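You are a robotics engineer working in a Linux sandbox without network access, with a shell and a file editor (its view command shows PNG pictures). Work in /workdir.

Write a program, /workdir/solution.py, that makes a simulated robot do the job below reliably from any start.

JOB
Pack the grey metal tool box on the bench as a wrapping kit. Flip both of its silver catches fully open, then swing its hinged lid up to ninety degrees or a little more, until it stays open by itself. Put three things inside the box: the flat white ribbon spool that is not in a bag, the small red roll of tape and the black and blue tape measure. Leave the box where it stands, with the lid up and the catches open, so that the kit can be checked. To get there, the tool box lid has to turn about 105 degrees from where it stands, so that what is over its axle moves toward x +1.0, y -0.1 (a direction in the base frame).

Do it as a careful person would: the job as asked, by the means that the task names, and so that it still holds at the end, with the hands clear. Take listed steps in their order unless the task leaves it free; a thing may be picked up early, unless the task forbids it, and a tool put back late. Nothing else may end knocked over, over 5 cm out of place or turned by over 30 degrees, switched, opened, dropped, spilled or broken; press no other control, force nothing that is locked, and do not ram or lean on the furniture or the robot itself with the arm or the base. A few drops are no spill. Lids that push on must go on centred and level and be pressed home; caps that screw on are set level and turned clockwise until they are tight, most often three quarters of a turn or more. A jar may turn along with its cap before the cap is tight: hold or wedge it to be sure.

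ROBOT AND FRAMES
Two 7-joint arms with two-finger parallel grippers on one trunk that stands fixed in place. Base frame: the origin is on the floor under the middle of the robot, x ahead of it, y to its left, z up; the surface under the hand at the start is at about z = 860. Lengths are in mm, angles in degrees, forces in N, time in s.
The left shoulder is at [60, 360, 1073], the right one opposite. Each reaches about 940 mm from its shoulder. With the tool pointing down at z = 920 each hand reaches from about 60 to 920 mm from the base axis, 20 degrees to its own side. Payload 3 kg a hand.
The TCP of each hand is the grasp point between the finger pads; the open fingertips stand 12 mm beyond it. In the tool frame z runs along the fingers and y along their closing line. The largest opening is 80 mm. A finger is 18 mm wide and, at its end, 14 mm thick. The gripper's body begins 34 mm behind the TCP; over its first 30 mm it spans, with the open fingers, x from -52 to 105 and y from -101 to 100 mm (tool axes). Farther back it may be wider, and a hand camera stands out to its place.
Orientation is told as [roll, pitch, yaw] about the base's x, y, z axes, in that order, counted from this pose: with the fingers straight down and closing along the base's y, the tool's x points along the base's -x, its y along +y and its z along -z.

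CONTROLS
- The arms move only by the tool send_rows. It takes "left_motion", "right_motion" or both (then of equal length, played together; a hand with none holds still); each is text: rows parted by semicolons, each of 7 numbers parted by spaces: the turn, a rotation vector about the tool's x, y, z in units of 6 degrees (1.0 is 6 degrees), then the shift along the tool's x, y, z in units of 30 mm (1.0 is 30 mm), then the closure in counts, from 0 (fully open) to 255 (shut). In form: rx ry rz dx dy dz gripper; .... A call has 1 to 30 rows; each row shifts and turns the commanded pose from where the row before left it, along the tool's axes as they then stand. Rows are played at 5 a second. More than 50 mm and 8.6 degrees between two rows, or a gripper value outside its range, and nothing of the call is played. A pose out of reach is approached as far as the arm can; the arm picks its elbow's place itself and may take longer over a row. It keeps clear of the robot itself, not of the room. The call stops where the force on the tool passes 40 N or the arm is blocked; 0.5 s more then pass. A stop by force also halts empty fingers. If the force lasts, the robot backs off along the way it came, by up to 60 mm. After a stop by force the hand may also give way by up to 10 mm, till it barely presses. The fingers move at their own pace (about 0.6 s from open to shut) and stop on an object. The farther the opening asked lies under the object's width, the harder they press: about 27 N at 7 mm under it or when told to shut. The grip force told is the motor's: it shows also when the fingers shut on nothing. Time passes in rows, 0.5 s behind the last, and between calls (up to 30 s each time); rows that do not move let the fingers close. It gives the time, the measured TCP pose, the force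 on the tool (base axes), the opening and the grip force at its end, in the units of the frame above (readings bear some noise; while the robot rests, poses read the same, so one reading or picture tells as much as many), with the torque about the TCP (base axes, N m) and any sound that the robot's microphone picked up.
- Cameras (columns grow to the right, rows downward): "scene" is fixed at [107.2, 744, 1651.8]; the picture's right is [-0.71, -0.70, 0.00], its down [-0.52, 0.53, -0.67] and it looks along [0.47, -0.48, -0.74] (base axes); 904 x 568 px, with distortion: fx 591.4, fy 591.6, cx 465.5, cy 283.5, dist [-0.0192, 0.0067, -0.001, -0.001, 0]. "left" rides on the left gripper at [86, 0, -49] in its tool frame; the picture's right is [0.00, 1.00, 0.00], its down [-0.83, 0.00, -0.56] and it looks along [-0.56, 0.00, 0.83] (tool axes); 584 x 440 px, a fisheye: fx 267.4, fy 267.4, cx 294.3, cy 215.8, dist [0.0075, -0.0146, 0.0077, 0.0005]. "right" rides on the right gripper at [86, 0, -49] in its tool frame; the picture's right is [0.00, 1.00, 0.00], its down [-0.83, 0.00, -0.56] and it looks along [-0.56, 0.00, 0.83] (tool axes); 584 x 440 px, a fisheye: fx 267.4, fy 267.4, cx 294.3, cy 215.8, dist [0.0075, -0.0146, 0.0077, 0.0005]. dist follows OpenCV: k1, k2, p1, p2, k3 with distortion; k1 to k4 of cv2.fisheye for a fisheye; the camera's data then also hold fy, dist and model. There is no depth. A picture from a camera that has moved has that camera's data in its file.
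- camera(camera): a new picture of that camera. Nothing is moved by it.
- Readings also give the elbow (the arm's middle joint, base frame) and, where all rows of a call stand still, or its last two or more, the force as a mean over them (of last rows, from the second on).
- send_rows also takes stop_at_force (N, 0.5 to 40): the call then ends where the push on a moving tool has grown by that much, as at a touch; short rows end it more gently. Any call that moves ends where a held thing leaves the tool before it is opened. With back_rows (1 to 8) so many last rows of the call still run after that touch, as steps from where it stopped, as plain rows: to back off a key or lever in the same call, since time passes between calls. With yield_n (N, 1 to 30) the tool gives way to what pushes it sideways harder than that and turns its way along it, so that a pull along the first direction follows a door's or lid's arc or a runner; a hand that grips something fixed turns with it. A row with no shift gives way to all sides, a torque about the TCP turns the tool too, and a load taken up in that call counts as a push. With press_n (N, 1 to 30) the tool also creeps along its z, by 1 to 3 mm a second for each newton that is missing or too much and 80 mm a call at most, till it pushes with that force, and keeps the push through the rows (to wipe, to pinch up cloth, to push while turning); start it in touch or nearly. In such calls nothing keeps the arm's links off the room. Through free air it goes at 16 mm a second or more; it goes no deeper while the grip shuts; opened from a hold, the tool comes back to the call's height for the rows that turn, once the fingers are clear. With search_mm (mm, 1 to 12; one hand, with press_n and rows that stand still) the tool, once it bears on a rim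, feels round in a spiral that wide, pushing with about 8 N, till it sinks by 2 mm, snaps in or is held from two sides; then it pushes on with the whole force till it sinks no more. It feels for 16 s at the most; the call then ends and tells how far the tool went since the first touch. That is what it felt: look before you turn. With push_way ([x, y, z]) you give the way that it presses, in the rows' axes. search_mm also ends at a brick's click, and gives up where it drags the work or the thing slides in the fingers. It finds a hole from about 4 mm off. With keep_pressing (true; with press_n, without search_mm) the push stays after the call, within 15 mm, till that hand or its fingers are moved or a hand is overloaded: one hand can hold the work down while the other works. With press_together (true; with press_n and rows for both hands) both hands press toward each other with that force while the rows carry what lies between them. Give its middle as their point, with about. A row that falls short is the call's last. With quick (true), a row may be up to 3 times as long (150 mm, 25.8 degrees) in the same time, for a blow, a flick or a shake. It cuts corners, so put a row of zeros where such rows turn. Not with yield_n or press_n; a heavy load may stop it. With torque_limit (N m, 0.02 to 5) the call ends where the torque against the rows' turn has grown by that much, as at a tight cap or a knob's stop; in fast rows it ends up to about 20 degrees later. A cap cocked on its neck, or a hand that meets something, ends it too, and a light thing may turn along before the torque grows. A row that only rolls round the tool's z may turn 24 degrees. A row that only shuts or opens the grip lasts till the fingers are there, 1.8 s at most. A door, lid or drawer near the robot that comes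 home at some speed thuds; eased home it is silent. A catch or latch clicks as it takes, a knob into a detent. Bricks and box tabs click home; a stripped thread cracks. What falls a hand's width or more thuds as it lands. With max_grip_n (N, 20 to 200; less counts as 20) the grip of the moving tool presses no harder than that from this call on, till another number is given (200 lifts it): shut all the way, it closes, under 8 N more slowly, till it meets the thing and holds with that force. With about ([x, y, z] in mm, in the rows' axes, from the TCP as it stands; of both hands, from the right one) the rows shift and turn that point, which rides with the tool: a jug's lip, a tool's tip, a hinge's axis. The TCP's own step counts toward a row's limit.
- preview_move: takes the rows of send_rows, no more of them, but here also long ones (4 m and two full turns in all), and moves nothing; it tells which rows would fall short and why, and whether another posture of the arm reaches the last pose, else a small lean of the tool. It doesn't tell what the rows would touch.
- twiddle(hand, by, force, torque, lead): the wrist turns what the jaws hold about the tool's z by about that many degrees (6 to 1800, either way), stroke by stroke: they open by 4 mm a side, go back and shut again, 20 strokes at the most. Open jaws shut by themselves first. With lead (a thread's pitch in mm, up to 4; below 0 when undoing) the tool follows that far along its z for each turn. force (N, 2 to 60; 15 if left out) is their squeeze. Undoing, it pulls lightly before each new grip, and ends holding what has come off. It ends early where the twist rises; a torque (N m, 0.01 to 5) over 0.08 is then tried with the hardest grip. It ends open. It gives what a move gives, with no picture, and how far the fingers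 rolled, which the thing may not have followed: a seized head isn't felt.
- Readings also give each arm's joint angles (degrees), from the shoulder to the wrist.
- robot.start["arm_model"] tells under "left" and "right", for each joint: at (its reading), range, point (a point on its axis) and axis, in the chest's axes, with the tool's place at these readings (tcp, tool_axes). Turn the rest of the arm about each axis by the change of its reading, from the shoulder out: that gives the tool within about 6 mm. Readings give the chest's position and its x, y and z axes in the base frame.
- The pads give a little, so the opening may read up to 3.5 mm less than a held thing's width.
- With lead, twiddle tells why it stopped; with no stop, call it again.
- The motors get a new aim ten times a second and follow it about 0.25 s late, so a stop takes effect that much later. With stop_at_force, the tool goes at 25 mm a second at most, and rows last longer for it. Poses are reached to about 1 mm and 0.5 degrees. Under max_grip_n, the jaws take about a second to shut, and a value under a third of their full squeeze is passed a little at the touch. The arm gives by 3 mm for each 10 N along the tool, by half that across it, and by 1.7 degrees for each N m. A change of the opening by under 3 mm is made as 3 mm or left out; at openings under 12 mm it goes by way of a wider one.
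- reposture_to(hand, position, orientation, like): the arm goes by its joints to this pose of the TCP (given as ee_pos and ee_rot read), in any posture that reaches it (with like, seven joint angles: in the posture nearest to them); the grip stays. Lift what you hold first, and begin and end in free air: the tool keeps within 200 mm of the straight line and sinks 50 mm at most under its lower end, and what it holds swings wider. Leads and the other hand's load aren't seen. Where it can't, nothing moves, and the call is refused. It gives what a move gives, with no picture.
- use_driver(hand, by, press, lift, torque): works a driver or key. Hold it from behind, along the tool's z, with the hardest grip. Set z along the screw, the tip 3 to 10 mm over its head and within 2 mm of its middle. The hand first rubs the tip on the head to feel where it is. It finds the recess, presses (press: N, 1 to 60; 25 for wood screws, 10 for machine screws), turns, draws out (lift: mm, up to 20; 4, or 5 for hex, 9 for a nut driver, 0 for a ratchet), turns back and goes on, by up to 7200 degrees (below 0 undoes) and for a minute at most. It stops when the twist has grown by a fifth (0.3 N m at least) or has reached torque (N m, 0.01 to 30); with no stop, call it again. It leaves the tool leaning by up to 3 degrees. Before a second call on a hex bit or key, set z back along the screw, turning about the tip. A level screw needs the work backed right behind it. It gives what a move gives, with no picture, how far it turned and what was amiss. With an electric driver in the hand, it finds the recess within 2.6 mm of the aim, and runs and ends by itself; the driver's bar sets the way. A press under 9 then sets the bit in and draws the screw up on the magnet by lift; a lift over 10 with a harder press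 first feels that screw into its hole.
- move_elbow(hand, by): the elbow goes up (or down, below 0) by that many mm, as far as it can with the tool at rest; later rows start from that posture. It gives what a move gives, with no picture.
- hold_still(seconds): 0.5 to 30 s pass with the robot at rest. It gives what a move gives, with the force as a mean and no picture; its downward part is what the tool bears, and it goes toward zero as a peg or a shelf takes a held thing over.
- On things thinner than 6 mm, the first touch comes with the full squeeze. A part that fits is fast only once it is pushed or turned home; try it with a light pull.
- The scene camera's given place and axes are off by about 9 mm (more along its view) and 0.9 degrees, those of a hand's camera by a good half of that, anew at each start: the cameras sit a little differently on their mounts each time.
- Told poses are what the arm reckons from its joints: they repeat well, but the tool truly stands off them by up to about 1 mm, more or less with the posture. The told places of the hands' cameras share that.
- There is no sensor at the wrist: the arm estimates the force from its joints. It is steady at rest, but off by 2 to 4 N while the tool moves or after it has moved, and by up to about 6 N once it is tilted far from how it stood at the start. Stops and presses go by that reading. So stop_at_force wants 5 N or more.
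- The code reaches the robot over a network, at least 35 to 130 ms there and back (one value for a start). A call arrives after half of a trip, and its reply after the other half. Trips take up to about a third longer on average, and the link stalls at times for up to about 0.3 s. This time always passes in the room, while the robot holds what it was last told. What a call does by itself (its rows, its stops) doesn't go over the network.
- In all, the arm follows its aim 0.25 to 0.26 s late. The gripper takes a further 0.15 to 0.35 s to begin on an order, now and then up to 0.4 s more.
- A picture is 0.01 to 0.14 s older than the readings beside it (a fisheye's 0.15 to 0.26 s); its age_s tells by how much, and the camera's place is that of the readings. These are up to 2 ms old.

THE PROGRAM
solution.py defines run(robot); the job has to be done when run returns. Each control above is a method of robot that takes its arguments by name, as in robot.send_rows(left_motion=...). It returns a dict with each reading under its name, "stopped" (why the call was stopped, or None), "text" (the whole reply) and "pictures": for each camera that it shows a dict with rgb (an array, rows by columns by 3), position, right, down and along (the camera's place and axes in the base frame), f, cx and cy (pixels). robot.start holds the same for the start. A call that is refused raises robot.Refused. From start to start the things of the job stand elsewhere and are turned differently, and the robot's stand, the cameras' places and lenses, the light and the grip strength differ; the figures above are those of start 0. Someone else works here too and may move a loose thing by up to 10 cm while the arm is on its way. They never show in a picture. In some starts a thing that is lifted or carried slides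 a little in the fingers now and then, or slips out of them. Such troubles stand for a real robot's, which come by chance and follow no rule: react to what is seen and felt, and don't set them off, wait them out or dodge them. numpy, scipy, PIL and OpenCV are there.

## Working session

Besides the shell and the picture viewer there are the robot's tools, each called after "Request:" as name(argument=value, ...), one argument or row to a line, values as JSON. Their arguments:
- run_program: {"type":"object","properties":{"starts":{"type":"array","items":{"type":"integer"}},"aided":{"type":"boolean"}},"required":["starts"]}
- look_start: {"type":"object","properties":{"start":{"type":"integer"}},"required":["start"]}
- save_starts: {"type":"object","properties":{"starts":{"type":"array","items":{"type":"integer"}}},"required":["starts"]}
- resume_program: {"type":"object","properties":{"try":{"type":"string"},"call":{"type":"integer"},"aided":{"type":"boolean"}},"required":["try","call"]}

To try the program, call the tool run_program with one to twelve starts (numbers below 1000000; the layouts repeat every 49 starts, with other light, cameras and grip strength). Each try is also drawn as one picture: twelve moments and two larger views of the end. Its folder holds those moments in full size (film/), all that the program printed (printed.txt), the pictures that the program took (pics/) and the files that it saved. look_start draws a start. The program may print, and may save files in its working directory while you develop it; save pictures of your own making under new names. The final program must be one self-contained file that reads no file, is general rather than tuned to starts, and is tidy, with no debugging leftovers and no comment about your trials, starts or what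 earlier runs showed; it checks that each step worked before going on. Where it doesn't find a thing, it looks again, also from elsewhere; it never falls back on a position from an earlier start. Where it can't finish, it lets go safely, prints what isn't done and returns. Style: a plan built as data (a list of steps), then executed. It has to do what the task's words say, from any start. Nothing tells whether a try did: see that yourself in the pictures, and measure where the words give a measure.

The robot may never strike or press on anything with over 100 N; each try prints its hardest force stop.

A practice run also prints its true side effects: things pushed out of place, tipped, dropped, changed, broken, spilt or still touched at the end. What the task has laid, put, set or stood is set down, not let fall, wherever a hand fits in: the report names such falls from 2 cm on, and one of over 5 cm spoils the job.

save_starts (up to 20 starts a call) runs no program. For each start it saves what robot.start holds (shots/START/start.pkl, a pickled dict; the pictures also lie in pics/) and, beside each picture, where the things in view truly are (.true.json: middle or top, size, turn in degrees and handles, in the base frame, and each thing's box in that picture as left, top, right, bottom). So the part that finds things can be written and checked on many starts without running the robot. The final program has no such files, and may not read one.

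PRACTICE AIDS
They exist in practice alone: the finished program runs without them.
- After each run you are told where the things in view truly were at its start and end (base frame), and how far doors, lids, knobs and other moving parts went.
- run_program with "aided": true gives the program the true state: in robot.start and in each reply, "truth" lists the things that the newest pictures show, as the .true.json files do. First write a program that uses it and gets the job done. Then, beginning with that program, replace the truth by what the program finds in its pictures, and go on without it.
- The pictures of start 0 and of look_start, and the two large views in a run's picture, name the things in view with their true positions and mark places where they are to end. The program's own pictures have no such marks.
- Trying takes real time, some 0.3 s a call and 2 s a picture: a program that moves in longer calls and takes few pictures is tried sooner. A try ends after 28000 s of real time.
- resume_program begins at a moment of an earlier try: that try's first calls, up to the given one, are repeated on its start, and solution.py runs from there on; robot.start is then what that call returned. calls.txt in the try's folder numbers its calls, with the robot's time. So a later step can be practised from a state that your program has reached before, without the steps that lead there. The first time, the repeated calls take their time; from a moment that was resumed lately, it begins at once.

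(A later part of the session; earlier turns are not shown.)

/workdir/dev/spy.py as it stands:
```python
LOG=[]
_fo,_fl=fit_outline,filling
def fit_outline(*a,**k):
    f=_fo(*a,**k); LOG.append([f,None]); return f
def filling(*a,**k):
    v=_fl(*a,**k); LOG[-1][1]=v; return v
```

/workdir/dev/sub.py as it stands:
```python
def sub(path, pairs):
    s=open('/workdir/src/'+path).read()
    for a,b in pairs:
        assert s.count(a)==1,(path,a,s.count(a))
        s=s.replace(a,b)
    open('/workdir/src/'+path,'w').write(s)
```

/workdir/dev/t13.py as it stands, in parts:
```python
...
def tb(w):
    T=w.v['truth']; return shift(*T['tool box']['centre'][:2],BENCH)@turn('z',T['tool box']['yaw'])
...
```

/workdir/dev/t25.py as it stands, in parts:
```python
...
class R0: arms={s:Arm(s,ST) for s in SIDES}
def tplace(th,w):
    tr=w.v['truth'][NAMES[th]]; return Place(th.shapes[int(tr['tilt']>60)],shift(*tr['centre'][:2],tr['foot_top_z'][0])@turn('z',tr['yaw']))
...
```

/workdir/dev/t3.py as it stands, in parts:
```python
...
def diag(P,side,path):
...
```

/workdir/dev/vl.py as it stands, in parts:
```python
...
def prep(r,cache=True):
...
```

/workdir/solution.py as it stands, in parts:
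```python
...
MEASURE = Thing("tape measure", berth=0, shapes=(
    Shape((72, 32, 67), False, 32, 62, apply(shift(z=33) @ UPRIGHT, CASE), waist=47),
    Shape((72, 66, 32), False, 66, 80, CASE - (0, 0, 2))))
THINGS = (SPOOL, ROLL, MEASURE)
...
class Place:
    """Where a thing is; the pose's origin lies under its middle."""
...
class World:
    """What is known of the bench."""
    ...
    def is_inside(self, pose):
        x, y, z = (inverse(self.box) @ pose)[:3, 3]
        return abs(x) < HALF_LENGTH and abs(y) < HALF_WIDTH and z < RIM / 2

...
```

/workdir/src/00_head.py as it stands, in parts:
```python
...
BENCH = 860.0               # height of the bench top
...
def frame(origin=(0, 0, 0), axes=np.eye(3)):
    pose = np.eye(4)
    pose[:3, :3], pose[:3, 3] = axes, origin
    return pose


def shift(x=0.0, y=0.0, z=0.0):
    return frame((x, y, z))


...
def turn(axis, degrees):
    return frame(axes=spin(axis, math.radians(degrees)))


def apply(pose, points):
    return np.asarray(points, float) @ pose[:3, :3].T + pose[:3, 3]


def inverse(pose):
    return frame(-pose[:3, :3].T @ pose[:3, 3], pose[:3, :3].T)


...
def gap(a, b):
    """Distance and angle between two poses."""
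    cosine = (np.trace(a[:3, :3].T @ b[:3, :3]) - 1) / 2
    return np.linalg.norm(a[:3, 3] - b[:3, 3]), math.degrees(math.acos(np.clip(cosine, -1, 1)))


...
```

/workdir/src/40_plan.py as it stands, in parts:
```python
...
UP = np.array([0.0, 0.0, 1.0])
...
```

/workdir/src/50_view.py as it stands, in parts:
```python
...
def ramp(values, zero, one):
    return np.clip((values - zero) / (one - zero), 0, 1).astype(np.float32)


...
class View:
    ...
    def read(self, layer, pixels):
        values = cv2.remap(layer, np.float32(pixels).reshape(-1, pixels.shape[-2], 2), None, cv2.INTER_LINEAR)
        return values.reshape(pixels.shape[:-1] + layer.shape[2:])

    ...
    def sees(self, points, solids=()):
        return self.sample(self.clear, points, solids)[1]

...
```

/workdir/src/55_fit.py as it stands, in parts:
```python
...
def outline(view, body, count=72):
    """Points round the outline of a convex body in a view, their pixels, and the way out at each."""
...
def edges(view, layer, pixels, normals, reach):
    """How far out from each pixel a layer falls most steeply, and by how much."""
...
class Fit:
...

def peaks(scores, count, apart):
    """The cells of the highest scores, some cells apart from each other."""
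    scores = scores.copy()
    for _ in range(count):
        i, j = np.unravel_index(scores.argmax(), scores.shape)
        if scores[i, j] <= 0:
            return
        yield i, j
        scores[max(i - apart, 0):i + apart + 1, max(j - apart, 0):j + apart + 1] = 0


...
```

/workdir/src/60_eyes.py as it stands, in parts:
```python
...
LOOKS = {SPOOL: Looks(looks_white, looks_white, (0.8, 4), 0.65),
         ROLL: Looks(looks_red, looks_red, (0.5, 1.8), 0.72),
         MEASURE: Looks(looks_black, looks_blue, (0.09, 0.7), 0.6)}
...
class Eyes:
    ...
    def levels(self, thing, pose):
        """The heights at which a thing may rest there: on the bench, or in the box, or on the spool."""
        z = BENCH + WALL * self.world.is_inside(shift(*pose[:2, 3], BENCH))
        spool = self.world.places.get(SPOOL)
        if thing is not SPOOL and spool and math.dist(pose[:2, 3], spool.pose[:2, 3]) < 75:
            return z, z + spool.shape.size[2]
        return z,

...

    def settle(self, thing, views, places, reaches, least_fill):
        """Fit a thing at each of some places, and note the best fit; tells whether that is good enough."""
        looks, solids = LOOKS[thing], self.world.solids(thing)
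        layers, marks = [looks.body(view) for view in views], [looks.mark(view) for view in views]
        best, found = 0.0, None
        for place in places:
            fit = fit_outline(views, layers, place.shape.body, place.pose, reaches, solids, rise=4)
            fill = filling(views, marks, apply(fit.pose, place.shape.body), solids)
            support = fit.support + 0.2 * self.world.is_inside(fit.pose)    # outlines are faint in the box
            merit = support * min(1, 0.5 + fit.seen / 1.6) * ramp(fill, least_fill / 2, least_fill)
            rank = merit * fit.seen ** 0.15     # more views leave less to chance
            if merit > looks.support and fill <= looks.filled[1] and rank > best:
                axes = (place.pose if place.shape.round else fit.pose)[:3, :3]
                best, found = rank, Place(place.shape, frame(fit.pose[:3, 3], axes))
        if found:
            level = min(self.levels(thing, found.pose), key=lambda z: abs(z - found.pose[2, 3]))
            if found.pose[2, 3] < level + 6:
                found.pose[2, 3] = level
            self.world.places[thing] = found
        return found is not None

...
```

View /workdir/dev/m0.png

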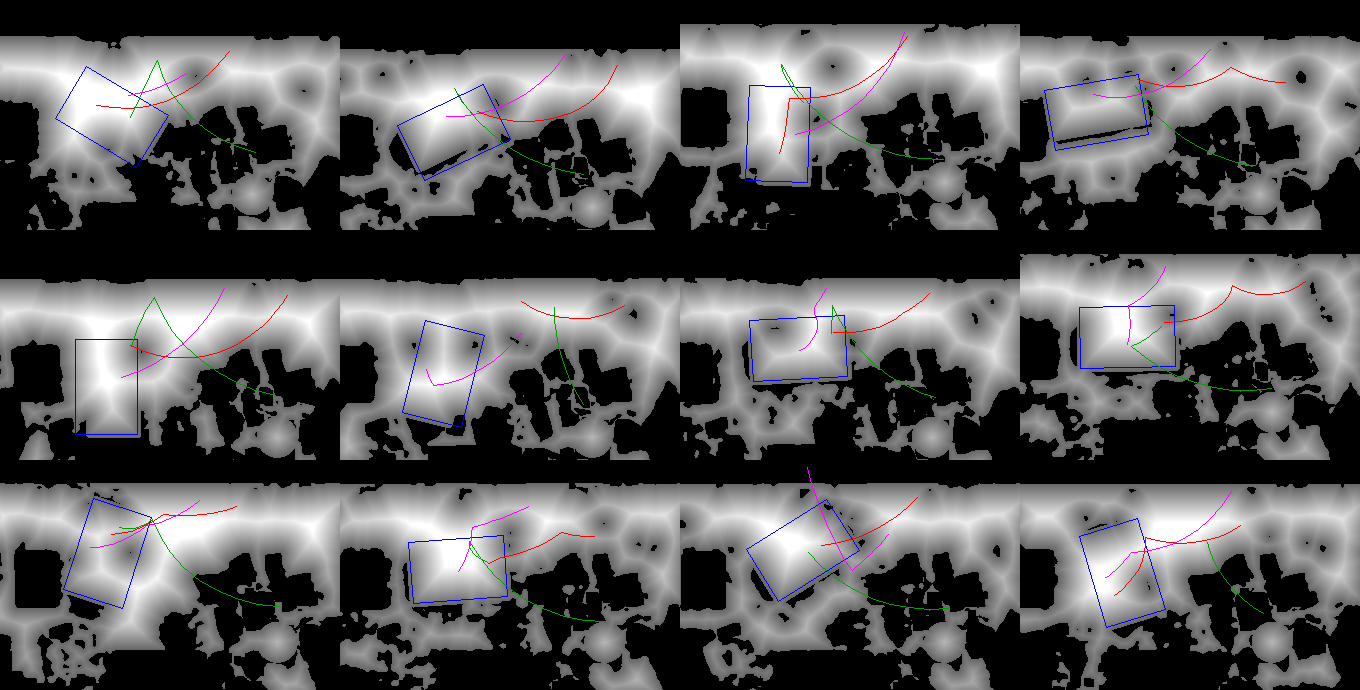

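```bash
cd /workdir && python3 - <<'EOF'
exec(open('/workdir/dev/sub.py').read())
s=open('src/55_fit.py').read()
i=s.index("def fit_outline"); j=s.index("def peaks")
s=s[:i]+'''def nudge(change):
    """A shift along x, y and z, and a small turn about them."""
    return frame(change[:3], Rotation.from_rotvec(change[3:6], degrees=True).as_matrix())


def fit_outline(views, layers, body, pose, reaches, solids=(), count=72, play=0.01):
    """Slide and turn a body until its outlines lie where the views' layers fall.

    The edges are sought within each of the reaches in turn. The body may rise or sink by about its
    play and tilt by half as many degrees, and its outlines may swell a little, as in a soft picture.
    """
    nudges = [nudge(change) for change in np.eye(6)]
    stiffness = np.diag([0.02, 0.02, (3 / play) ** 2, (6 / play) ** 2, (6 / play) ** 2, 0.02, count / 8])
    rest, swelling = np.zeros(7), 0.0
    for reach in reaches:
        rows = []
        for view, layer in zip(views, layers):
            points, pixels, normals = outline(view, apply(pose, body), count)
            scale = view.focal[0] / np.linalg.norm(points - view.pose[:3, 3], axis=-1)
            offsets, falls = edges(view, layer, pixels, normals, max(2.5, reach * scale.mean()))
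            local = apply(inverse(pose), points)
            effects = [((view.pixels(apply(pose @ step, local)) - pixels) * normals).sum(-1) for step in nudges]
            row = np.array([*effects, np.ones(count), offsets]) / np.maximum(0.8, scale)
            rows.append(np.vstack([row, ramp(falls, 0.15, 0.5)]).T[view.sees(points, solids)])
        rows = np.vstack(rows)
        if len(rows) < count / 3:
            return Fit(pose, 0.0, 0.0)
        effects, offsets, strength = rows[:, :7], rows[:, 7], rows[:, 8]
        change = np.append(np.zeros(6), swelling)
        for tolerance in np.geomspace(max(reach / 2, 1), 0.8, 6):
            weighted = effects.T * strength / (1 + ((offsets - effects @ change) / tolerance) ** 2)
            change = np.linalg.solve(weighted @ effects + stiffness, weighted @ offsets + stiffness @ rest)
        pose, swelling = pose @ nudge(change), change[6]
        rest[2:5] -= change[2:5]
    agreeing = strength * ramp(abs(offsets - effects @ change), 2.5, 1.2) * ramp(abs(swelling), 3, 1.5)
    return Fit(pose, agreeing.mean(), len(rows) / count)


'''+s[j:]
open('src/55_fit.py','w').write(s)
s=open('src/60_eyes.py').read()
i=s.index("    def settle(self")
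s=s[:i]+'''    def settled(self, thing, guess, pose):
        """The place of a fitted pose: upright if it nearly is, and down on a level that is close under it."""
        axes = guess.pose[:3, :3] if guess.shape.round else pose[:3, :3]
        level = min(self.levels(thing, pose), key=lambda z: abs(z - pose[2, 3]))
        is_flat = pose[2, 2] > math.cos(math.radians(6)) and pose[2, 3] < level + 7
        righting = Rotation.align_vectors(UP if is_flat else pose[:3, 2], axes[:, 2])[0].as_matrix()
        return Place(guess.shape, frame((*pose[:2, 3], level if is_flat else pose[2, 3]), righting @ axes))

    def fit_thing(self, thing, views, guesses, reaches, least_fill, play):
        """Fit a thing from each of some guesses, and note the best fit; tells whether any is good enough."""
        looks, solids = LOOKS[thing], self.world.solids(thing)
        layers, marks = [looks.body(view) for view in views], [looks.mark(view) for view in views]
        best = 0.0
        for guess in list(guesses):
            fit = fit_outline(views, layers, guess.shape.body, guess.pose, reaches, solids, play=play)
            fill = filling(views, marks, apply(fit.pose, guess.shape.body), solids)
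            support = fit.support + 0.2 * self.world.is_inside(fit.pose)    # outlines are faint in the box
            merit = support * min(1, 0.5 + fit.seen / 1.6) * ramp(fill, least_fill / 2, least_fill)
            rank = merit * fit.seen ** 0.15     # more views leave less to chance
            if merit > looks.support and fill <= looks.filled[1] and fit.pose[2, 3] > BENCH - 12 and rank > best:
                best, self.world.places[thing] = rank, self.settled(thing, guess, fit.pose)
        return best > 0

    def find_thing(self, thing, views, play=4):
        """Seek a thing in all that some views show; with much play, it may lie on top of something."""
        guesses = self.guesses(thing, views)
        return self.fit_thing(thing, views, guesses, (24, 12, 8, 5, 3), LOOKS[thing].filled[0], play)

    def follow_thing(self, thing, views):
        """Seek a thing close to where it is thought to be."""
        guesses = [self.world.places[thing]] if thing in self.world.places else []
        return self.fit_thing(thing, views, guesses, (12, 5, 3), LOOKS[thing].filled[0] / 4, FOLLOW_PLAY)
FOLLOW_PLAY=2
'''
open('src/60_eyes.py','w').write(s)
EOF
cat > dev/t36.py <<'EOF'
exec(open('/workdir/dev/t25.py').read().split("if __name__=='__main__':")[0]); exec(open('/workdir/dev/spy.py').read())
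rng=np.random.default_rng(0)
rows={}
for r in RUNS+['012_start201','012_start204','012_start206']:
    W=prep(r)
    for i,w in enumerate(W):
        kind=w.v['where'][-1]
        if kind not in('sight',): continue
        th=min(THINGS,key=lambda th:np.linalg.norm(tplace(th,w).pose[:2,3]-w.tcp[:2,3]))
        E=Eyes(R0,World()); E.world.box=tb(W[0]); E.world.lid=w.v['truth']['tool box lid']['now']
        kind='gate' if w.tcp[2,3]>1100 else 'hover'
        for o in THINGS: E.world.places[o]=tplace(o,w)
        T=tplace(th,w)
        if T.shape is MEASURE.shapes[1] or T.pose[2,3]<800: continue
        for FOLLOW_PLAY in (0.1,1,2,4):
            a=rng.uniform(0,7); d=3; E.world.places[th]=Place(T.shape,shift(d*math.cos(a),d*math.sin(a))@T.pose@turn('z',rng.normal(0,d*.7)))
            ok=E.follow_thing(th,[w]); e=gap(E.world.places[th].pose,T.pose)
            rows.setdefault((th.name,kind,FOLLOW_PLAY),[]).append((ok,e[0],0 if T.shape.round else e[1],LOG[-1][0].support))
for k in sorted(rows):
    a=np.array(rows[k]); o=a[a[:,0]>0]
    print(k,f'{len(o)}/{len(a)}', 'err max',o[:,1:3].max(0),'mean',o[:,1:3].mean(0), 'min',a[:,3].min(0).round(2))
EOF
cat > dev/t37.py <<'EOF'
exec(open('/workdir/dev/t25.py').read().split("if __name__=='__main__':")[0]); exec(open('/workdir/dev/spy.py').read())
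def tilt(p): return math.degrees(math.acos(min(1,p[2,2])))
for r,idx in [(r,range(9)) for r in RUNS[::2]+['012_start201']]+[('012_start201',x) for x in ([21,22],[34,35],[38,39],[42,43],[47,48])]:
    W=prep(r); V=[W[i] for i in idx]; print(r,idx)
    for th in THINGS:
      E=Eyes(R0,World()); E.world.box=tb(W[0]); E.world.lid=V[-1].v['truth']['tool box lid']['now']; T=tplace(th,V[-1]); s=''
      for play in (4,30):
        LOG.clear(); t=time.time(); ok=E.find_thing(th,V,play)
        good=[l for l in LOG if gap(l[0].pose,T.pose)[0]<30]; bad=[l for l in LOG if gap(l[0].pose,T.pose)[0]>80 and l[1]>LOOKS[th].filled[0]*.75]
        s+=f' | {ok} '+(f'{(E.world.places[th].pose-T.pose)[:3,3].round()} t{tilt(E.world.places[th].pose):.0f}' if ok else '')
        if good: f=max(good,key=lambda l:l[0].support)[0]; s+=f' s{f.support:.2f} z{f.pose[2,3]-T.pose[2,3]:.0f} t{tilt(f.pose):.0f}'
        if bad: f=max(bad,key=lambda l:l[0].support)[0]; s+=f' /{f.support:.2f} n{f.seen:.1f} {f.pose[:3,3].round()}'
      print('   ',th.name[:6],s)
EOF
python3 dev/t36.py > /tmp/o1 & python3 dev/t37.py; wait; cat /tmp/o1
```

```text
011_start103 range(0, 9)
    ribbon  | True [ 2. -2.  0.] t0 s0.97 z-1 t1 /0.35 n2.9 [ 675. -869.  857.] | True [ 2. -2.  0.] t0 s0.98 z-1 t1 /0.57 n2.9 [ 686. -894.  837.]
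    roll o  | True [ 1. -0.  0.] t0 s1.00 z1 t1 | True [1. 0. 0.] t0 s1.00 z1 t4
    tape m  | True [ 0. -1.  0.] t0 s0.77 z2 t1 | True [-0. -1.  0.] t0 s0.77 z3 t2
011_start111 range(0, 9)
    ribbon  | True [-0.  0.  0.] t0 s0.98 z0 t1 /0.34 n4.7 [ 628. -626.  856.] | True [-0.  0.  0.] t0 s0.98 z0 t1 /0.54 n4.2 [ 800. -888.  842.]
    roll o  | True [ 1. -0.  0.] t0 s0.94 z1 t1 /0.17 n4.0 [ 885. -721.  860.] | True [1. 0. 0.] t0 s0.94 z1 t4 /0.18 n4.0 [ 885. -707.  867.]
    tape m  | True [ 1. -0.  0.] t0 s0.85 z1 t0 | True [ 1. -0.  0.] t0 s0.85 z1 t1 /0.58 n6.6 [714. 432. 858.]
011_start114 range(0, 9)
    ribbon  | True [ 1. -1.  0.] t0 s0.98 z-1 t1 /0.38 n3.8 [ 730. -916.  855.] | True [ 1. -1.  0.] t0 s0.98 z-1 t1 /0.53 n3.8 [ 734. -922.  853.]
    roll o  | True [0. 0. 0.] t0 s0.99 z2 t1 | True [0. 1. 0.] t0 s0.99 z2 t1
    tape m  | True [-0. -0.  0.] t0 s0.85 z3 t0 /0.38 n9.0 [594. 158. 853.] | True [-0. -0.  0.] t0 s0.85 z3 t0 /0.38 n9.0 [598. 163. 833.]
011_start125 range(0, 9)
    ribbon  | True [-0.  2.  0.] t0 s0.97 z0 t1 /0.36 n3.2 [ 773. -869.  858.] | True [-0.  2.  0.] t0 s0.97 z0 t1 /0.64 n3.0 [ 811. -894.  835.]
    roll o  | True [-1.  1.  0.] t0 s0.99 z1 t1 /0.43 n2.0 [ 656. -924.  862.] | True [-1.  2.  2.] t6 s0.99 z2 t6 /0.44 n2.0 [ 661. -912.  867.]
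    tape m  | True [1. 0. 0.] t0 s0.87 z1 t1 | True [ 1. -1.  0.] t0 s0.86 z2 t3
011_start132 range(0, 9)
    ribbon  | True [-1.  0.  0.] t0 s0.96 z-0 t1 /0.35 n3.9 [ 676. -862.  855.] | True [-1.  0.  0.] t0 s0.96 z-0 t1 /0.54 n3.7 [ 692. -887.  848.]
    roll o  | True [ 0. -0.  0.] t0 s0.96 z2 t1 | True [1. 0. 0.] t0 s0.98 z3 t4 /0.62 n3.0 [ 543. -912.  850.]
    tape m  | True [0. 1. 0.] t0 s0.69 z1 t0 | True [ 4. -3.  3.] t6 s0.70 z3 t6
011_start139 range(0, 9)
    ribbon  | True [-1.  0.  0.] t0 s0.96 z-0 t1 /0.36 n4.4 [ 678. -818.  854.] | True [-1.  0.  0.] t0 s0.97 z-0 t1 /0.51 n4.4 [ 698. -835.  845.]
    roll o  | True [-1. -1.  0.] t0 s1.00 z2 t1 | True [-1. -0.  0.] t0 s1.00 z2 t2 /0.25 n3.6 [ 742. -568.  874.]
    tape m  | True [ 0. -0.  0.] t0 s0.90 z1 t2 /0.68 n1.8 [1064. -536.  860.] | True [0. 0. 0.] t0 s0.90 z2 t2 /0.77 n1.8 [1045. -536.  866.]
012_start201 range(0, 9)
    ribbon  | True [-2.  0.  0.] t0 s0.96 z0 t1 /0.35 n2.9 [ 675. -866.  857.] | True [-2.  0.  0.] t0 s0.96 z0 t2 /0.58 n2.9 [ 689. -892.  836.]
    roll o  | True [-0.  1.  0.] t0 s0.99 z3 t1 | True [-0.  1.  0.] t0 s0.99 z3 t4 /0.73 n2.0 [ 546. -941.  843.]
    tape m  | True [-0. -0.  0.] t0 s0.78 z3 t1 /0.76 n1.2 [1037. -584.  859.] | True [-1. -0.  0.] t0 s0.77 z3 t3 /0.76 n1.2 [1053. -584.  857.]
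012_start201 [21, 22]
    ribbon  | True [-2. -0.  0.] t0 s1.00 z-2 t0 /0.49 n1.8 [811. 474. 858.] | True [-1. -0.  0.] t0 s1.00 z-3 t0 /0.73 n2.0 [827. 486. 846.]
    roll o  | True [-1. -0.  0.] t0 s1.00 z1 t0 | True [-1. -1.  0.] t0 s1.00 z3 t2 /0.45 n2.0 [384. 233. 923.]
    tape m  | True [ 495. -502.    4.] t0 s0.72 z1 t1 /0.85 n0.5 [ 726. -333.  864.] | True [ 493. -500.    4.] t0 s0.70 z3 t5 /0.84 n0.5 [ 721. -314.  869.]
012_start201 [34, 35]
    ribbon  | True [0. 1. 0.] t0 s1.00 z-1 t1 /0.57 n2.0 [805. 460. 860.] | True [ 2. -2.  0.] t0 s1.00 z-9 t1 /0.68 n1.1 [ 981. -225.  860.]
    roll o  | True [1. 1. 0.] t0 s1.00 z-0 t0 /0.59 n1.0 [ 923. -604.  859.] | True [2. 0. 0.] t0 s1.00 z-1 t4 /0.84 n1.0 [ 934. -607.  854.]
    tape m  | True [-1.  1.  0.] t0 s0.99 z2 t0 /0.76 n0.5 [ 728. -330.  864.] | True [-3.  1.  0.] t0 s0.99 z5 t5 /0.80 n1.0 [1065. -590.  849.]
012_start201 [38, 39]
    ribbon  | False  /0.47 n2.0 [807. 460. 860.] | False  /0.63 n2.0 [818. 472. 860.]
    roll o  | True [ 1. -1.  0.] t0 s0.97 z-0 t0 /0.62 n0.6 [ 908. -647.  860.] | True [-17.  15.   2.] t17 s0.99 z2 t17 /0.86 n1.0 [ 910. -637.  842.]
    tape m  | True [-1.  1.  0.] t0 s0.99 z1 t0 /0.78 n0.5 [ 724. -314.  864.] | True [-1.  1.  0.] t0 s0.99 z2 t1 /0.79 n0.5 [ 737. -323.  871.]
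012_start201 [42, 43]
    ribbon  | False  /0.39 n0.5 [ 532. -266.  864.] | True [ 101. -316.    7.] t17 /0.66 n0.9 [ 556. -629.  871.]
    roll o  | True [ 1. -0.  0.] t0 s0.96 z0 t0 | True [-18.  11.   2.] t18 s0.98 z2 t18
    tape m  | True [-1.  1.  0.] t0 s0.99 z1 t1 /0.84 n0.4 [ 739. -327.  864.] | True [-0.  2.  0.] t0 s0.99 z2 t3 /0.78 n0.6 [ 721. -316.  862.]
012_start201 [47, 48]
    ribbon  | True [-0.  0.  0.] t0 s0.99 z-1 t0 /0.40 n2.0 [ 684. -865.  859.] | True [0. 0. 0.] t0 s0.99 z-2 t1 /0.47 n2.0 [ 685. -880.  845.]
    roll o  | True [1. 1. 0.] t0 s1.00 z-0 t0 | True [0. 1. 0.] t0 s1.00 z-0 t1
    tape m  | True [-1.  2.  0.] t0 s0.96 z-0 t0 /0.64 n1.0 [1046. -578.  860.] | True [-0.  4.  0.] t0 s0.96 z-2 t3 /0.68 n1.0 [1050. -581.  855.]
012_start204 [0.26 0.23] 1.2 (array([-1.4, -0.7, 15.2]), array([-0.09, -0.29,  0.01])) (array([-2.2,  0.7,  5.9]), array([0.06, 0.22, 0.41]))
012_start206 [0.26 0.2 ] 1.9 (array([ 1.4, -4.9, -1.3]), array([0.01, 0.19, 0.13])) (array([ 0.8,  2.2, 16.8]), array([-0.07, -0.04, -0.1 ]))
('ribbon spool', 'gate', 0.1) 22/22 err max [3.09 0.  ] mean [1.56 0.  ] min 0.82
('ribbon spool', 'gate', 1) 22/22 err max [3.15 0.  ] mean [1.55 0.  ] min 0.82
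('ribbon spool', 'gate', 2) 22/22 err max [3.08 0.  ] mean [1.54 0.  ] min 0.82
('ribbon spool', 'gate', 4) 22/22 err max [2.83 0.  ] mean [1.5 0. ] min 0.86
('ribbon spool', 'hover', 0.1) 22/22 err max [2.79 0.  ] mean [1.39 0.  ] min 0.79
('ribbon spool', 'hover', 1) 22/22 err max [3.06 0.  ] mean [1.31 0.  ] min 0.79
('ribbon spool', 'hover', 2) 22/22 err max [3.45 0.  ] mean [1.36 0.  ] min 0.85
('ribbon spool', 'hover', 4) 22/22 err max [3.82 0.  ] mean [1.42 0.  ] min 0.87
('roll of tape', 'gate', 0.1) 15/15 err max [1.89 0.  ] mean [0.75 0.  ] min 0.98
('roll of tape', 'gate', 1) 15/15 err max [1.88 0.  ] mean [0.76 0.  ] min 0.98
('roll of tape', 'gate', 2) 15/15 err max [1.87 0.  ] mean [0.76 0.  ] min 0.99
('roll of tape', 'gate', 4) 15/15 err max [1.89 0.  ] mean [0.77 0.  ] min 0.98
('roll of tape', 'hover', 0.1) 19/19 err max [2.77 0.  ] mean [1.1 0. ] min 0.91
('roll of tape', 'hover', 1) 19/19 err max [2.75 0.  ] mean [1.09 0.  ] min 0.91
('roll of tape', 'hover', 2) 19/19 err max [2.82 0.  ] mean [1.1 0. ] min 0.91
('roll of tape', 'hover', 4) 19/19 err max [2.86 0.  ] mean [1.1 0. ] min 0.89
('tape measure', 'gate', 0.1) 20/20 err max [4.25 1.57] mean [1.98 0.44] min 0.74
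('tape measure', 'gate', 1) 20/20 err max [4.25 1.81] mean [1.96 0.48] min 0.72
('tape measure', 'gate', 2) 20/20 err max [4.17 1.79] mean [1.97 0.46] min 0.73
('tape measure', 'gate', 4) 20/20 err max [3.92 2.11] mean [1.95 0.5 ] min 0.75
('tape measure', 'hover', 0.1) 16/16 err max [2.92 1.75] mean [1.99 0.5 ] min 0.74
('tape measure', 'hover', 1) 16/16 err max [2.9  1.72] mean [1.94 0.48] min 0.73
('tape measure', 'hover', 2) 16/16 err max [2.86 1.62] mean [1.8  0.47] min 0.74
('tape measure', 'hover', 4) 16/16 err max [2.63 1.36] mean [1.52 0.46] min 0.72
```

```bash
cd /workdir; ls; wc -l src/*.py; cat dev/build.sh dev/build_tap.sh; cat dev/tap.py; cat dev/sub.py
```

```text
dev
pics
runs
shots
solution.py
src
start0
  145 src/00_head.py
  145 src/10_arm.py
   67 src/20_rig.py
  141 src/30_world.py
  336 src/40_plan.py
  168 src/50_view.py
  140 src/55_fit.py
  188 src/60_eyes.py
  352 src/70_job.py
 1682 total
cd /workdir && cat src/*.py > solution.py && python3 -c "import solution"
cd /workdir && cat src/*.py dev/tap.py > solution.py && python3 -c "import solution"

import pickle,traceback,time as _time
_T={}; _N=[0]; _NAMES={SPOOL:'ribbon spool',ROLL:'insulating tape',MEASURE:'tape measure'}
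np.set_printoptions(precision=1,suppress=True,linewidth=200)
def _note(r):
    t=r.get('truth') or []; t=t['things'] if isinstance(t,dict) else t
    _T.update({x['name']:x for x in t})
_view=Eyes.view
def view(self,side):
    self.rig.jaws(side,80); self.rig.robot.hold_still(seconds=0.5)
    r=self.rig.robot.camera(camera=side); _note(r)
    where=[f.name for f in traceback.extract_stack()[-6:-1]]
    pickle.dump(dict(pic=r['pictures'][side],side=side,truth=_T,tcp=self.rig.pose(side),where=where,box=self.world.box),open(f'v{_N[0]:02d}.pkl','wb')); _N[0]+=1
    return View(self.cameras[side],r['pictures'][side],self.rig.pose(side))
Eyes.view=view
def _boxerr(p):
    if 'tool box' not in _T: return p[:2,3]
    b=_T['tool box']; d=inverse(shift(*b['centre'][:2],BENCH)@turn('z',b['yaw']))@p
    return np.array([d[0,3],d[1,3],math.degrees(math.atan2(d[1,0],d[0,0]))])
def _wrap(cls,name,say):
    f=getattr(cls,name)
    def g(self,*a,**k):
        v=f(self,*a,**k); s=say(self,v,*a)
        if s is not None: print(f'  v{_N[0]-1} {name}',s)
        return v
    setattr(cls,name,g)
_fits=[]; _fo=fit_outline
def fit_outline(*a,**k):
    f=_fo(*a,**k); _fits.append(f); return f
def _sup():
    s=max([f.support for f in _fits],default=0); _fits.clear(); return f's{s:.2f}'
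_wrap(Eyes,'find_box',lambda s,v,*a:f'{_boxerr(s.world.box)} {_sup()}')
_wrap(Eyes,'box_is_in_place',lambda s,v,*a:f'{v} {_boxerr(_fits[-1].pose)} {_sup()}')
_wrap(Eyes,'read_lid',lambda s,v,*a:f"{s.world.lid} true {_T.get('tool box lid',{}).get('now')}")
_wrap(Eyes,'read_catch',lambda s,v,w,x:f"{s.world.catches[x]} true {[_T.get(n+' tool box catch',{}).get('now') for n in ('left','right')]}")
_wrap(Eyes,'map_bench',lambda s,v,*a:(cv2.imwrite('bare.png',np.uint8(np.minimum(s.world.room*2+60*(s.world.room>0),255))),s.world.front)[1])
def _st(s,v,th,*a):
    t=_T.get(_NAMES[th]); p=s.world.places.get(th)
    e='' if p is None else p.pose[:3,3]-([*t['centre'][:2],t['foot_top_z'][0]] if t else 0)
    return f'{th.name} {v} {e} sh{p and th.shapes.index(p.shape)} {_sup()}'
_wrap(Eyes,'find_thing',_st); _wrap(Eyes,'follow_thing',_st)
_wrap(Job,'attempt',lambda s,v,step,*a:f"== {step.name} {v} t={s.rig.reading['time_s']:.0f}")
_wrap(Rig,'play',lambda s,v,side,poses:None if v else f"{side} {s.reading['stopped'][:60]} dz {s.pose(side)[2,3]-poses[-1][2,3]:.1f}")
_carry=Job.carry
def carry(self,thing,plan):
    if plan: print(f'  carry {thing.name} {plan[1].side} cost {plan[1].cost:.1f}+{plan[2].cost:.1f} to {plan[2].path[-1][:3,3]} lean {math.degrees(math.acos(min(1,-plan[0][2,2]))):.0f}')
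    _carry(self,thing,plan)
Job.carry=carry
_wrap(Planner,'way_clear',lambda s,v,*a:f'{v}')
_cl=Job.check_load
def check_load(self):
    side=self.load and self.load.taking.side
    try: _cl(self)
    except Setback:
        print('  slip at',self.rig.pose(side)[:3,3]); raise
Job.check_load=check_load
_run=run
def run(robot):
    _note(robot.start); _run(robot)
def sub(path, pairs):
    s=open('/workdir/src/'+path).read()
    for a,b in pairs:
        assert s.count(a)==1,(path,a,s.count(a))
        s=s.replace(a,b)
    open('/workdir/src/'+path,'w').write(s)
```

```bash
cd /workdir; cat src/00_head.py src/10_arm.py src/20_rig.py
```

```text
"""Pack the tool box: flip both catches, swing the lid up, set three things down inside.

Lengths are in mm, angles in degrees and forces in N. A pose is a 4 x 4 matrix.
The job is the list PLAN at the end of the file, which run() works through.
"""
import contextlib
import itertools
import math
from dataclasses import dataclass, field, replace
from functools import cached_property, partial

import cv2
import numpy as np
from scipy.optimize import least_squares
from scipy.spatial.transform import Rotation

BENCH = 860.0               # height of the bench top
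CEILING = BENCH + 250.0     # hands travel above this, clear of what stands on the bench
SIDES = ("left", "right")
OTHER = {"left": "right", "right": "left"}


class Setback(Exception):
    """A step did not work out; it may be tried again."""


# ---------------------------------------------------------------- geometry

def frame(origin=(0, 0, 0), axes=np.eye(3)):
    pose = np.eye(4)
    pose[:3, :3], pose[:3, 3] = axes, origin
    return pose


def shift(x=0.0, y=0.0, z=0.0):
    return frame((x, y, z))


def spin(axis, radians):
    """Rotation matrices about x, y or z for an array of angles."""
    k = "xyz".index(axis)
    i, j = (k + 1) % 3, (k + 2) % 3
    axes = np.zeros(np.shape(radians) + (3, 3))
    axes[..., k, k] = 1
    axes[..., i, i] = axes[..., j, j] = np.cos(radians)
    axes[..., j, i] = np.sin(radians)
    axes[..., i, j] = -axes[..., j, i]
    return axes


def turn(axis, degrees):
    return frame(axes=spin(axis, math.radians(degrees)))


def apply(pose, points):
    return np.asarray(points, float) @ pose[:3, :3].T + pose[:3, 3]


def inverse(pose):
    return frame(-pose[:3, :3].T @ pose[:3, 3], pose[:3, :3].T)


def unit(vectors):
    return vectors / np.maximum(np.linalg.norm(vectors, axis=-1, keepdims=True), 1e-9)


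def gap(a, b):
    """Distance and angle between two poses."""
    cosine = (np.trace(a[:3, :3].T @ b[:3, :3]) - 1) / 2
    return np.linalg.norm(a[:3, 3] - b[:3, 3]), math.degrees(math.acos(np.clip(cosine, -1, 1)))


def subdivide(path, step, angle):
    """The poses that follow path[0], at most step and angle apart."""
    poses = []
    for a, b in zip(path, path[1:]):
        distance, swing = gap(a, b)
        count = max(1, math.ceil(max(distance / step, swing / angle)))
        twist = Rotation.from_matrix(a[:3, :3].T @ b[:3, :3]).as_rotvec()
        for part in np.arange(1, count + 1) / count:
            poses.append(frame(a[:3, 3] + part * (b[:3, 3] - a[:3, 3]),
                               a[:3, :3] @ Rotation.from_rotvec(part * twist).as_matrix()))
    return poses


def circle(radius, z, count=24):
    angles = np.linspace(0, 2 * np.pi, count, endpoint=False)
    return np.stack([radius * np.cos(angles), radius * np.sin(angles), np.full(count, z)], -1)


def cylinder(radius, low, high):
    return np.vstack([circle(radius, low), circle(radius, high)])


def corners(low, high, rounding=0.0):
    """Points whose hull is a block with rounded edges."""
    signs = np.array(list(itertools.product((-1, 1), repeat=3)))
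    tips = np.where(signs < 0, np.add(low, rounding), np.subtract(high, rounding))
    if not rounding:
        return tips
    ways = unit(np.array(list(itertools.product((0, 1, 2), repeat=3))[1:], float))
    ways = np.unique(ways.round(6), axis=0)
    return (tips[:, None] + rounding * signs[:, None] * ways).reshape(-1, 3)


@dataclass
class Solid:
    """A block, or an upright cylinder, to keep clear of."""
    pose: np.ndarray
    low: tuple
    high: tuple
    round: bool = False

    def distance(self, points):
        x, y, z = np.tensordot(self.pose[:3, :3], points - self.pose[:3, 3], (0, -1))
        local = (np.hypot(x, y), 0 * y, z) if self.round else (x, y, z)
        beyond = [np.maximum(low - v, v - high) for v, low, high in zip(local, self.low, self.high)]
        outside = np.sqrt(sum(np.maximum(v, 0) ** 2 for v in beyond))
        return outside + np.minimum(np.maximum.reduce(beyond), 0)

    def hides(self, eye, points):
        """Whether the block stands between an eye and each of some points."""
        start = apply(inverse(self.pose), eye)
        lines = apply(inverse(self.pose), points) - start + 1e-9
        near, far = (self.low - start) / lines, (self.high - start) / lines
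        enter, leave = np.minimum(near, far).max(-1), np.maximum(near, far).min(-1)
        return (0 < enter) & (enter < np.minimum(leave, 1))


def clearance(points, solids, radii=0.0):
    """The least distance from a set of balls (last axis but one) to the solids."""
    least = np.full(points.shape[:-2], np.inf)
    for solid in solids:
        least = np.minimum(least, (solid.distance(points) - radii).min(-1))
    return least


DOWN = frame(axes=np.diag([-1.0, 1.0, -1.0]))     # the tool at roll, pitch and yaw zero


def tool(position, yaw=0.0, lean=0.0):
    """A tool pose; a positive lean raises the side that carries the camera."""
    return frame(position) @ turn("z", yaw) @ turn("y", lean) @ DOWN


# ---------------------------------------------------------------- the arms

UPPER_ARM, CRANK, FOREARM, WRIST, HAND = 316.0, 82.5, 384.0, 88.0, 207.0

# Balls (x, y, z, radius) that wrap the right arm, by link; the left arm is its mirror image.
LINK_BALLS = {
    0: [(0, 0, -250, 85), (0, 0, -170, 68), (0, 0, -80, 80), (0, -70, 0, 60), (0, 70, 0, 60)],
    1: [(0, 25, 70, 72), (0, 0, 150, 64)],
    2: [(-70, -10, -80, 62), (-40, -40, -40, 58), (0, -62, 0, 58)],
    3: [(0, 62, 0, 58), (0, 0, 0, 58), (-40, 35, 45, 58), (-82, 0, 90, 62)],
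    4: [(0, 0, -245, 57), (0, 10, -205, 56), (0, 30, -160, 53), (0, 50, -110, 50),
        (0, 68, -55, 48), (0, 82, 0, 47), (0, 45, 0, 47)],
    5: [(0, 0, 0, 48), (0, -12, 0, 46), (-44, -10, 0, 50), (-88, 0, -35, 48), (-88, 0, 25, 48)],
    6: [(0, 0, -135, 50), (0, -62, -125, 34), (0, -68, -68, 44), (0, 0, -68, 44), (0, 68, -68, 44),
        (0, -42, -10, 27), (0, 0, -8, 24), (0, 42, -10, 27),
        (94, 0, -64, 24), (52, 0, -85, 20), (-38, 0, -64, 27)],
}
BALL_LINK = np.concatenate([[link] * len(balls) for link, balls in LINK_BALLS.items()])
BALL_RADIUS = np.concatenate([[ball[3] for ball in balls] for balls in LINK_BALLS.values()])
NEAR_BALLS = BALL_LINK <= 1
LIMB_BALLS = (BALL_LINK >= 2) & (BALL_LINK <= 5)
FAR_BALLS = BALL_LINK >= 5


def hand_points(opening):
    """Points on the edges of the fingers, the gripper's body and its camera (tool frame)."""
    edges = []
    for sx, sy in itertools.product((-1, 1), repeat=2):
        pad = opening / 2
        edges += [((9, pad, 12), (10, pad, -34)), ((9, pad + 14, 12), (11, pad + 24, -34)),
                  ((20, 101, -35), (22, 101, -100)), ((31, 80, -37), (31, 80, -100)),
                  ((31, 0, -37), (31, 80, -37)), ((28, 88, -105), (28, 88, -145))]
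        edges[-6:] = [np.multiply(edge, (sx, sy, 1)) for edge in edges[-6:]]
    for y in (-1, 1):
        edges += [((-53, 18 * y, -45), (-53, 18 * y, -82)), ((99, 13 * y, -47), (112, 13 * y, -66)),
                  ((76, 13 * y, -62), (99, 13 * y, -47)), ((30, 6 * y, -90), (76, 6 * y, -70))]
    edges += [((x, y, -105), (x, y, -175)) for x, y, _ in circle(44, 0, 12)]
    return np.vstack([np.linspace(a, b, 1 + math.ceil(math.dist(a, b) / 12)) for a, b in edges])


def tip_depth(lean):
    """How far the fingertips of a leaning tool reach below its TCP."""
    return 12 * math.cos(math.radians(lean)) + 9 * math.sin(math.radians(lean))


class Arm:
    """The kinematics and the shape of one arm. Joint angles come in arrays of any shape."""

    def __init__(self, side, start):
        model = start["arm_model"][side]
        self.side = side
        self.shoulder = np.add(model["point"][1], start["chest position"])
        self.low, self.high = np.array(model["range"], float).T
        self.mirror = 1 if side == "right" else -1
        self.signs = np.array([self.mirror, 1] * 3 + [self.mirror])

    def links(self, joints):
        """Origin and axes of each link; the last link is the tool."""
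        angles = np.radians(joints) * self.signs
        axes = list(itertools.accumulate(
            (spin(axis, angles[..., k]) for k, axis in enumerate("zyzyzyz")), np.matmul))
        elbow = self.shoulder + axes[2] @ (CRANK, 0, UPPER_ARM)
        wrist = elbow + axes[3] @ (-CRANK, 0, FOREARM)
        tcp = wrist + axes[5] @ (-WRIST, 0, HAND)
        shoulder = np.broadcast_to(self.shoulder, elbow.shape)
        return list(zip([shoulder, shoulder, elbow, elbow, wrist, wrist, tcp], axes))

    def pose(self, joints):
        return frame(*self.links(joints)[-1])

    def balls(self, joints):
        return np.concatenate([
            origin[..., None, :]
            + (np.array(LINK_BALLS[k])[:, :3] * (1, self.mirror, 1)) @ np.swapaxes(axes, -1, -2)
            for k, (origin, axes) in enumerate(self.links(joints))], -2)

    def slack(self, joints):
        """Degrees left to the nearest joint limit or to the stretched elbow."""
        to_limits = np.minimum(joints - self.low, self.high - joints).min(-1)
        return np.minimum(to_limits, (joints[..., 3] - 31) * 0.75)

    def swivel(self, joints):
        """How far the elbow is swung from its highest place."""
        links = self.links(joints)
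        line = unit(links[4][0] - self.shoulder)
        hinge = links[3][1][..., 1]
        return np.degrees(np.arccos(np.clip(
            (hinge * unit(np.cross((0, 0, 1.0), line))).sum(-1), -1, 1)))

    def postures(self, pose, spacing=3.0):
        """The joint angles that reach a pose, over the range of the last joint."""
        q7 = np.radians(np.arange(self.low[6], self.high[6], spacing)) * self.mirror
        link6 = pose[:3, :3] @ spin("z", -q7)
        line = pose[:3, 3] - link6 @ (-WRIST, 0, HAND) - self.shoulder
        a, b = math.hypot(UPPER_ARM, CRANK), math.hypot(FOREARM, CRANK)
        bend_a, bend_b = math.atan2(CRANK, UPPER_ARM), math.atan2(CRANK, FOREARM)
        local = np.einsum("nij,ni->nj", link6, line)
        with np.errstate(invalid="ignore"):
            q4 = bend_a + bend_b + np.arccos(((line * line).sum(-1) - a * a - b * b) / (2 * a * b))
            across, along = a * np.sin(bend_a - q4) - CRANK, a * np.cos(bend_a - q4) + FOREARM
            roll = np.arcsin(-local[:, 1] / across)
        found = []
        for q5 in (roll, np.copysign(np.pi, roll) - roll):
            q6 = np.arctan2(across * np.cos(q5), along) - np.arctan2(local[:, 0], local[:, 2])
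            q6 = (q6 + np.pi / 2) % (2 * np.pi) - np.pi / 2
            upper = link6 @ spin("y", -q6) @ spin("z", -q5) @ spin("y", -q4)
            sign = np.where(upper[:, 0, 2] >= upper[:, 2, 0], 1.0, -1.0)
            q1 = np.arctan2(sign * upper[:, 1, 2], sign * upper[:, 0, 2])
            q2 = sign * np.arccos(np.clip(upper[:, 2, 2], -1, 1))
            q3 = np.arctan2(sign * upper[:, 2, 1], -sign * upper[:, 2, 0])
            found.append(np.degrees(np.stack([q1, q2, q3, q4, q5, q6, q7], -1)) * self.signs)
        found = np.vstack(found)
        found = found[np.isfinite(found).all(-1)]
        return found[(self.slack(found) > 3) & (self.swivel(found) < 85)]

    def follow(self, joints, poses):
        """Track poses with the least joint motion, as the controller does.

        Returns the joint angles at each pose, and the worst miss of each starting posture.
        """
        course, miss = [], np.zeros(len(joints))
        for pose in poses:
            for _ in range(3):
                links = self.links(joints)
                tcp, axes = links[-1]
                error = np.hstack([(pose[:3, 3] - tcp) / 1000,
                                   np.cross(axes, pose[:3, :3], axisa=1, axisb=0).sum(1) / 2])
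                hinges = np.stack([r[..., 2 - k % 2] for k, (_, r) in enumerate(links)], 1)
                levers = np.stack([tcp - origin for origin, _ in links], 1) / 1000
                effect = np.concatenate([np.cross(hinges, levers), hinges], -1)
                normal = np.swapaxes(effect, 1, 2) @ effect + 1e-5 * np.eye(6)
                change = (effect @ np.linalg.solve(normal, error[..., None]))[..., 0]
                joints = joints + np.degrees(change) * self.signs
            miss = np.maximum(miss, 1000 * np.linalg.norm(error[:, :3], axis=-1))
            course.append(joints)
        return np.array(course), miss


def ball_gap(a, which_a, b, which_b):
    """The least distance between some balls of one arm and some of another."""
    a, b = a[..., which_a, :], b[..., which_b, :]
    square = ((a * a).sum(-1)[..., :, None] + (b * b).sum(-1)[..., None, :]
              - 2 * a @ np.swapaxes(b, -1, -2))
    radii = BALL_RADIUS[which_a, None] + BALL_RADIUS[which_b]
    return (np.sqrt(np.maximum(square, 0)) - radii).min((-1, -2))

# ---------------------------------------------------------------- the robot

class Rig:
    """The robot: what it last reported, and the calls that move it."""

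    def __init__(self, robot):
        self.robot, self.reading = robot, robot.start
        self.arms = {side: Arm(side, robot.start) for side in SIDES}
        self.aim = {side: self.pose(side) for side in SIDES}
        self.closure = dict.fromkeys(SIDES, 0)

    def pose(self, side):
        axes = Rotation.from_euler("xyz", self.reading[side + "_ee_rot"], degrees=True)
        return frame(self.reading[side + "_ee_pos"], axes.as_matrix()) @ DOWN

    def joints(self, side):
        return np.array(self.reading[side + "_joint angles"], float)

    def opening(self, side):
        return self.reading[side + "_opening"]

    def play(self, side, poses, **limits):
        """Send one row for each pose; tells whether all of them were played."""
        for first in range(0, len(poses), 30):
            rows = []
            for pose in poses[first:first + 30]:
                change = inverse(self.aim[side]) @ pose
                twist = Rotation.from_matrix(change[:3, :3]).as_rotvec(degrees=True)
                numbers = " ".join(f"{v:.4f}" for v in (*twist / 6, *change[:3, 3] / 30))
                rows.append(f"{numbers} {self.closure[side]}")
                self.aim[side] = pose
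            self.reading = self.robot.send_rows(**{side + "_motion": ";".join(rows)}, **limits)
            if self.reading["stopped"]:
                self.aim[side] = self.pose(side)
                return False
        return True

    def move(self, side, path, step=30.0, **limits):
        """Go along a path of poses; tells whether the hand got to its end."""
        distance, angle = gap(self.aim[side], self.pose(side))
        if distance > 2.5 or angle > 1.2:
            self.aim[side] = self.pose(side)
        return self.play(side, subdivide([self.aim[side], *path], step, 6.0), **limits)

    def travel(self, side, path, step=30.0, **limits):
        """Go along a path on which nothing should be in the way."""
        if not self.move(side, path, step, **limits) or gap(self.pose(side), path[-1])[0] > 6:
            raise Setback(f"the {side} hand fell short of its aim ({self.reading['stopped']})")

    def jaws(self, side, opening):
        """Drive the fingers to an opening, and tell where they came to rest."""
        closure = round(255 * (1 - opening / 80))
        if closure != self.closure[side]:
            self.closure[side] = closure
            self.play(side, [self.aim[side]] * 4)
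        return self.opening(side)

    def hop(self, side, joints):
        """Go to a posture by the joints."""
        pose = self.arms[side].pose(joints)
        angles = Rotation.from_matrix((pose @ DOWN)[:3, :3]).as_euler("xyz", degrees=True)
        self.reading = self.robot.reposture_to(hand=side, position=pose[:3, 3].tolist(),
                                               orientation=angles.tolist(), like=joints.tolist())
        self.aim[side] = self.pose(side)
        if gap(self.aim[side], pose)[0] > 10:
            raise Setback(f"the {side} arm was stopped on its way ({self.reading['stopped']})")
```

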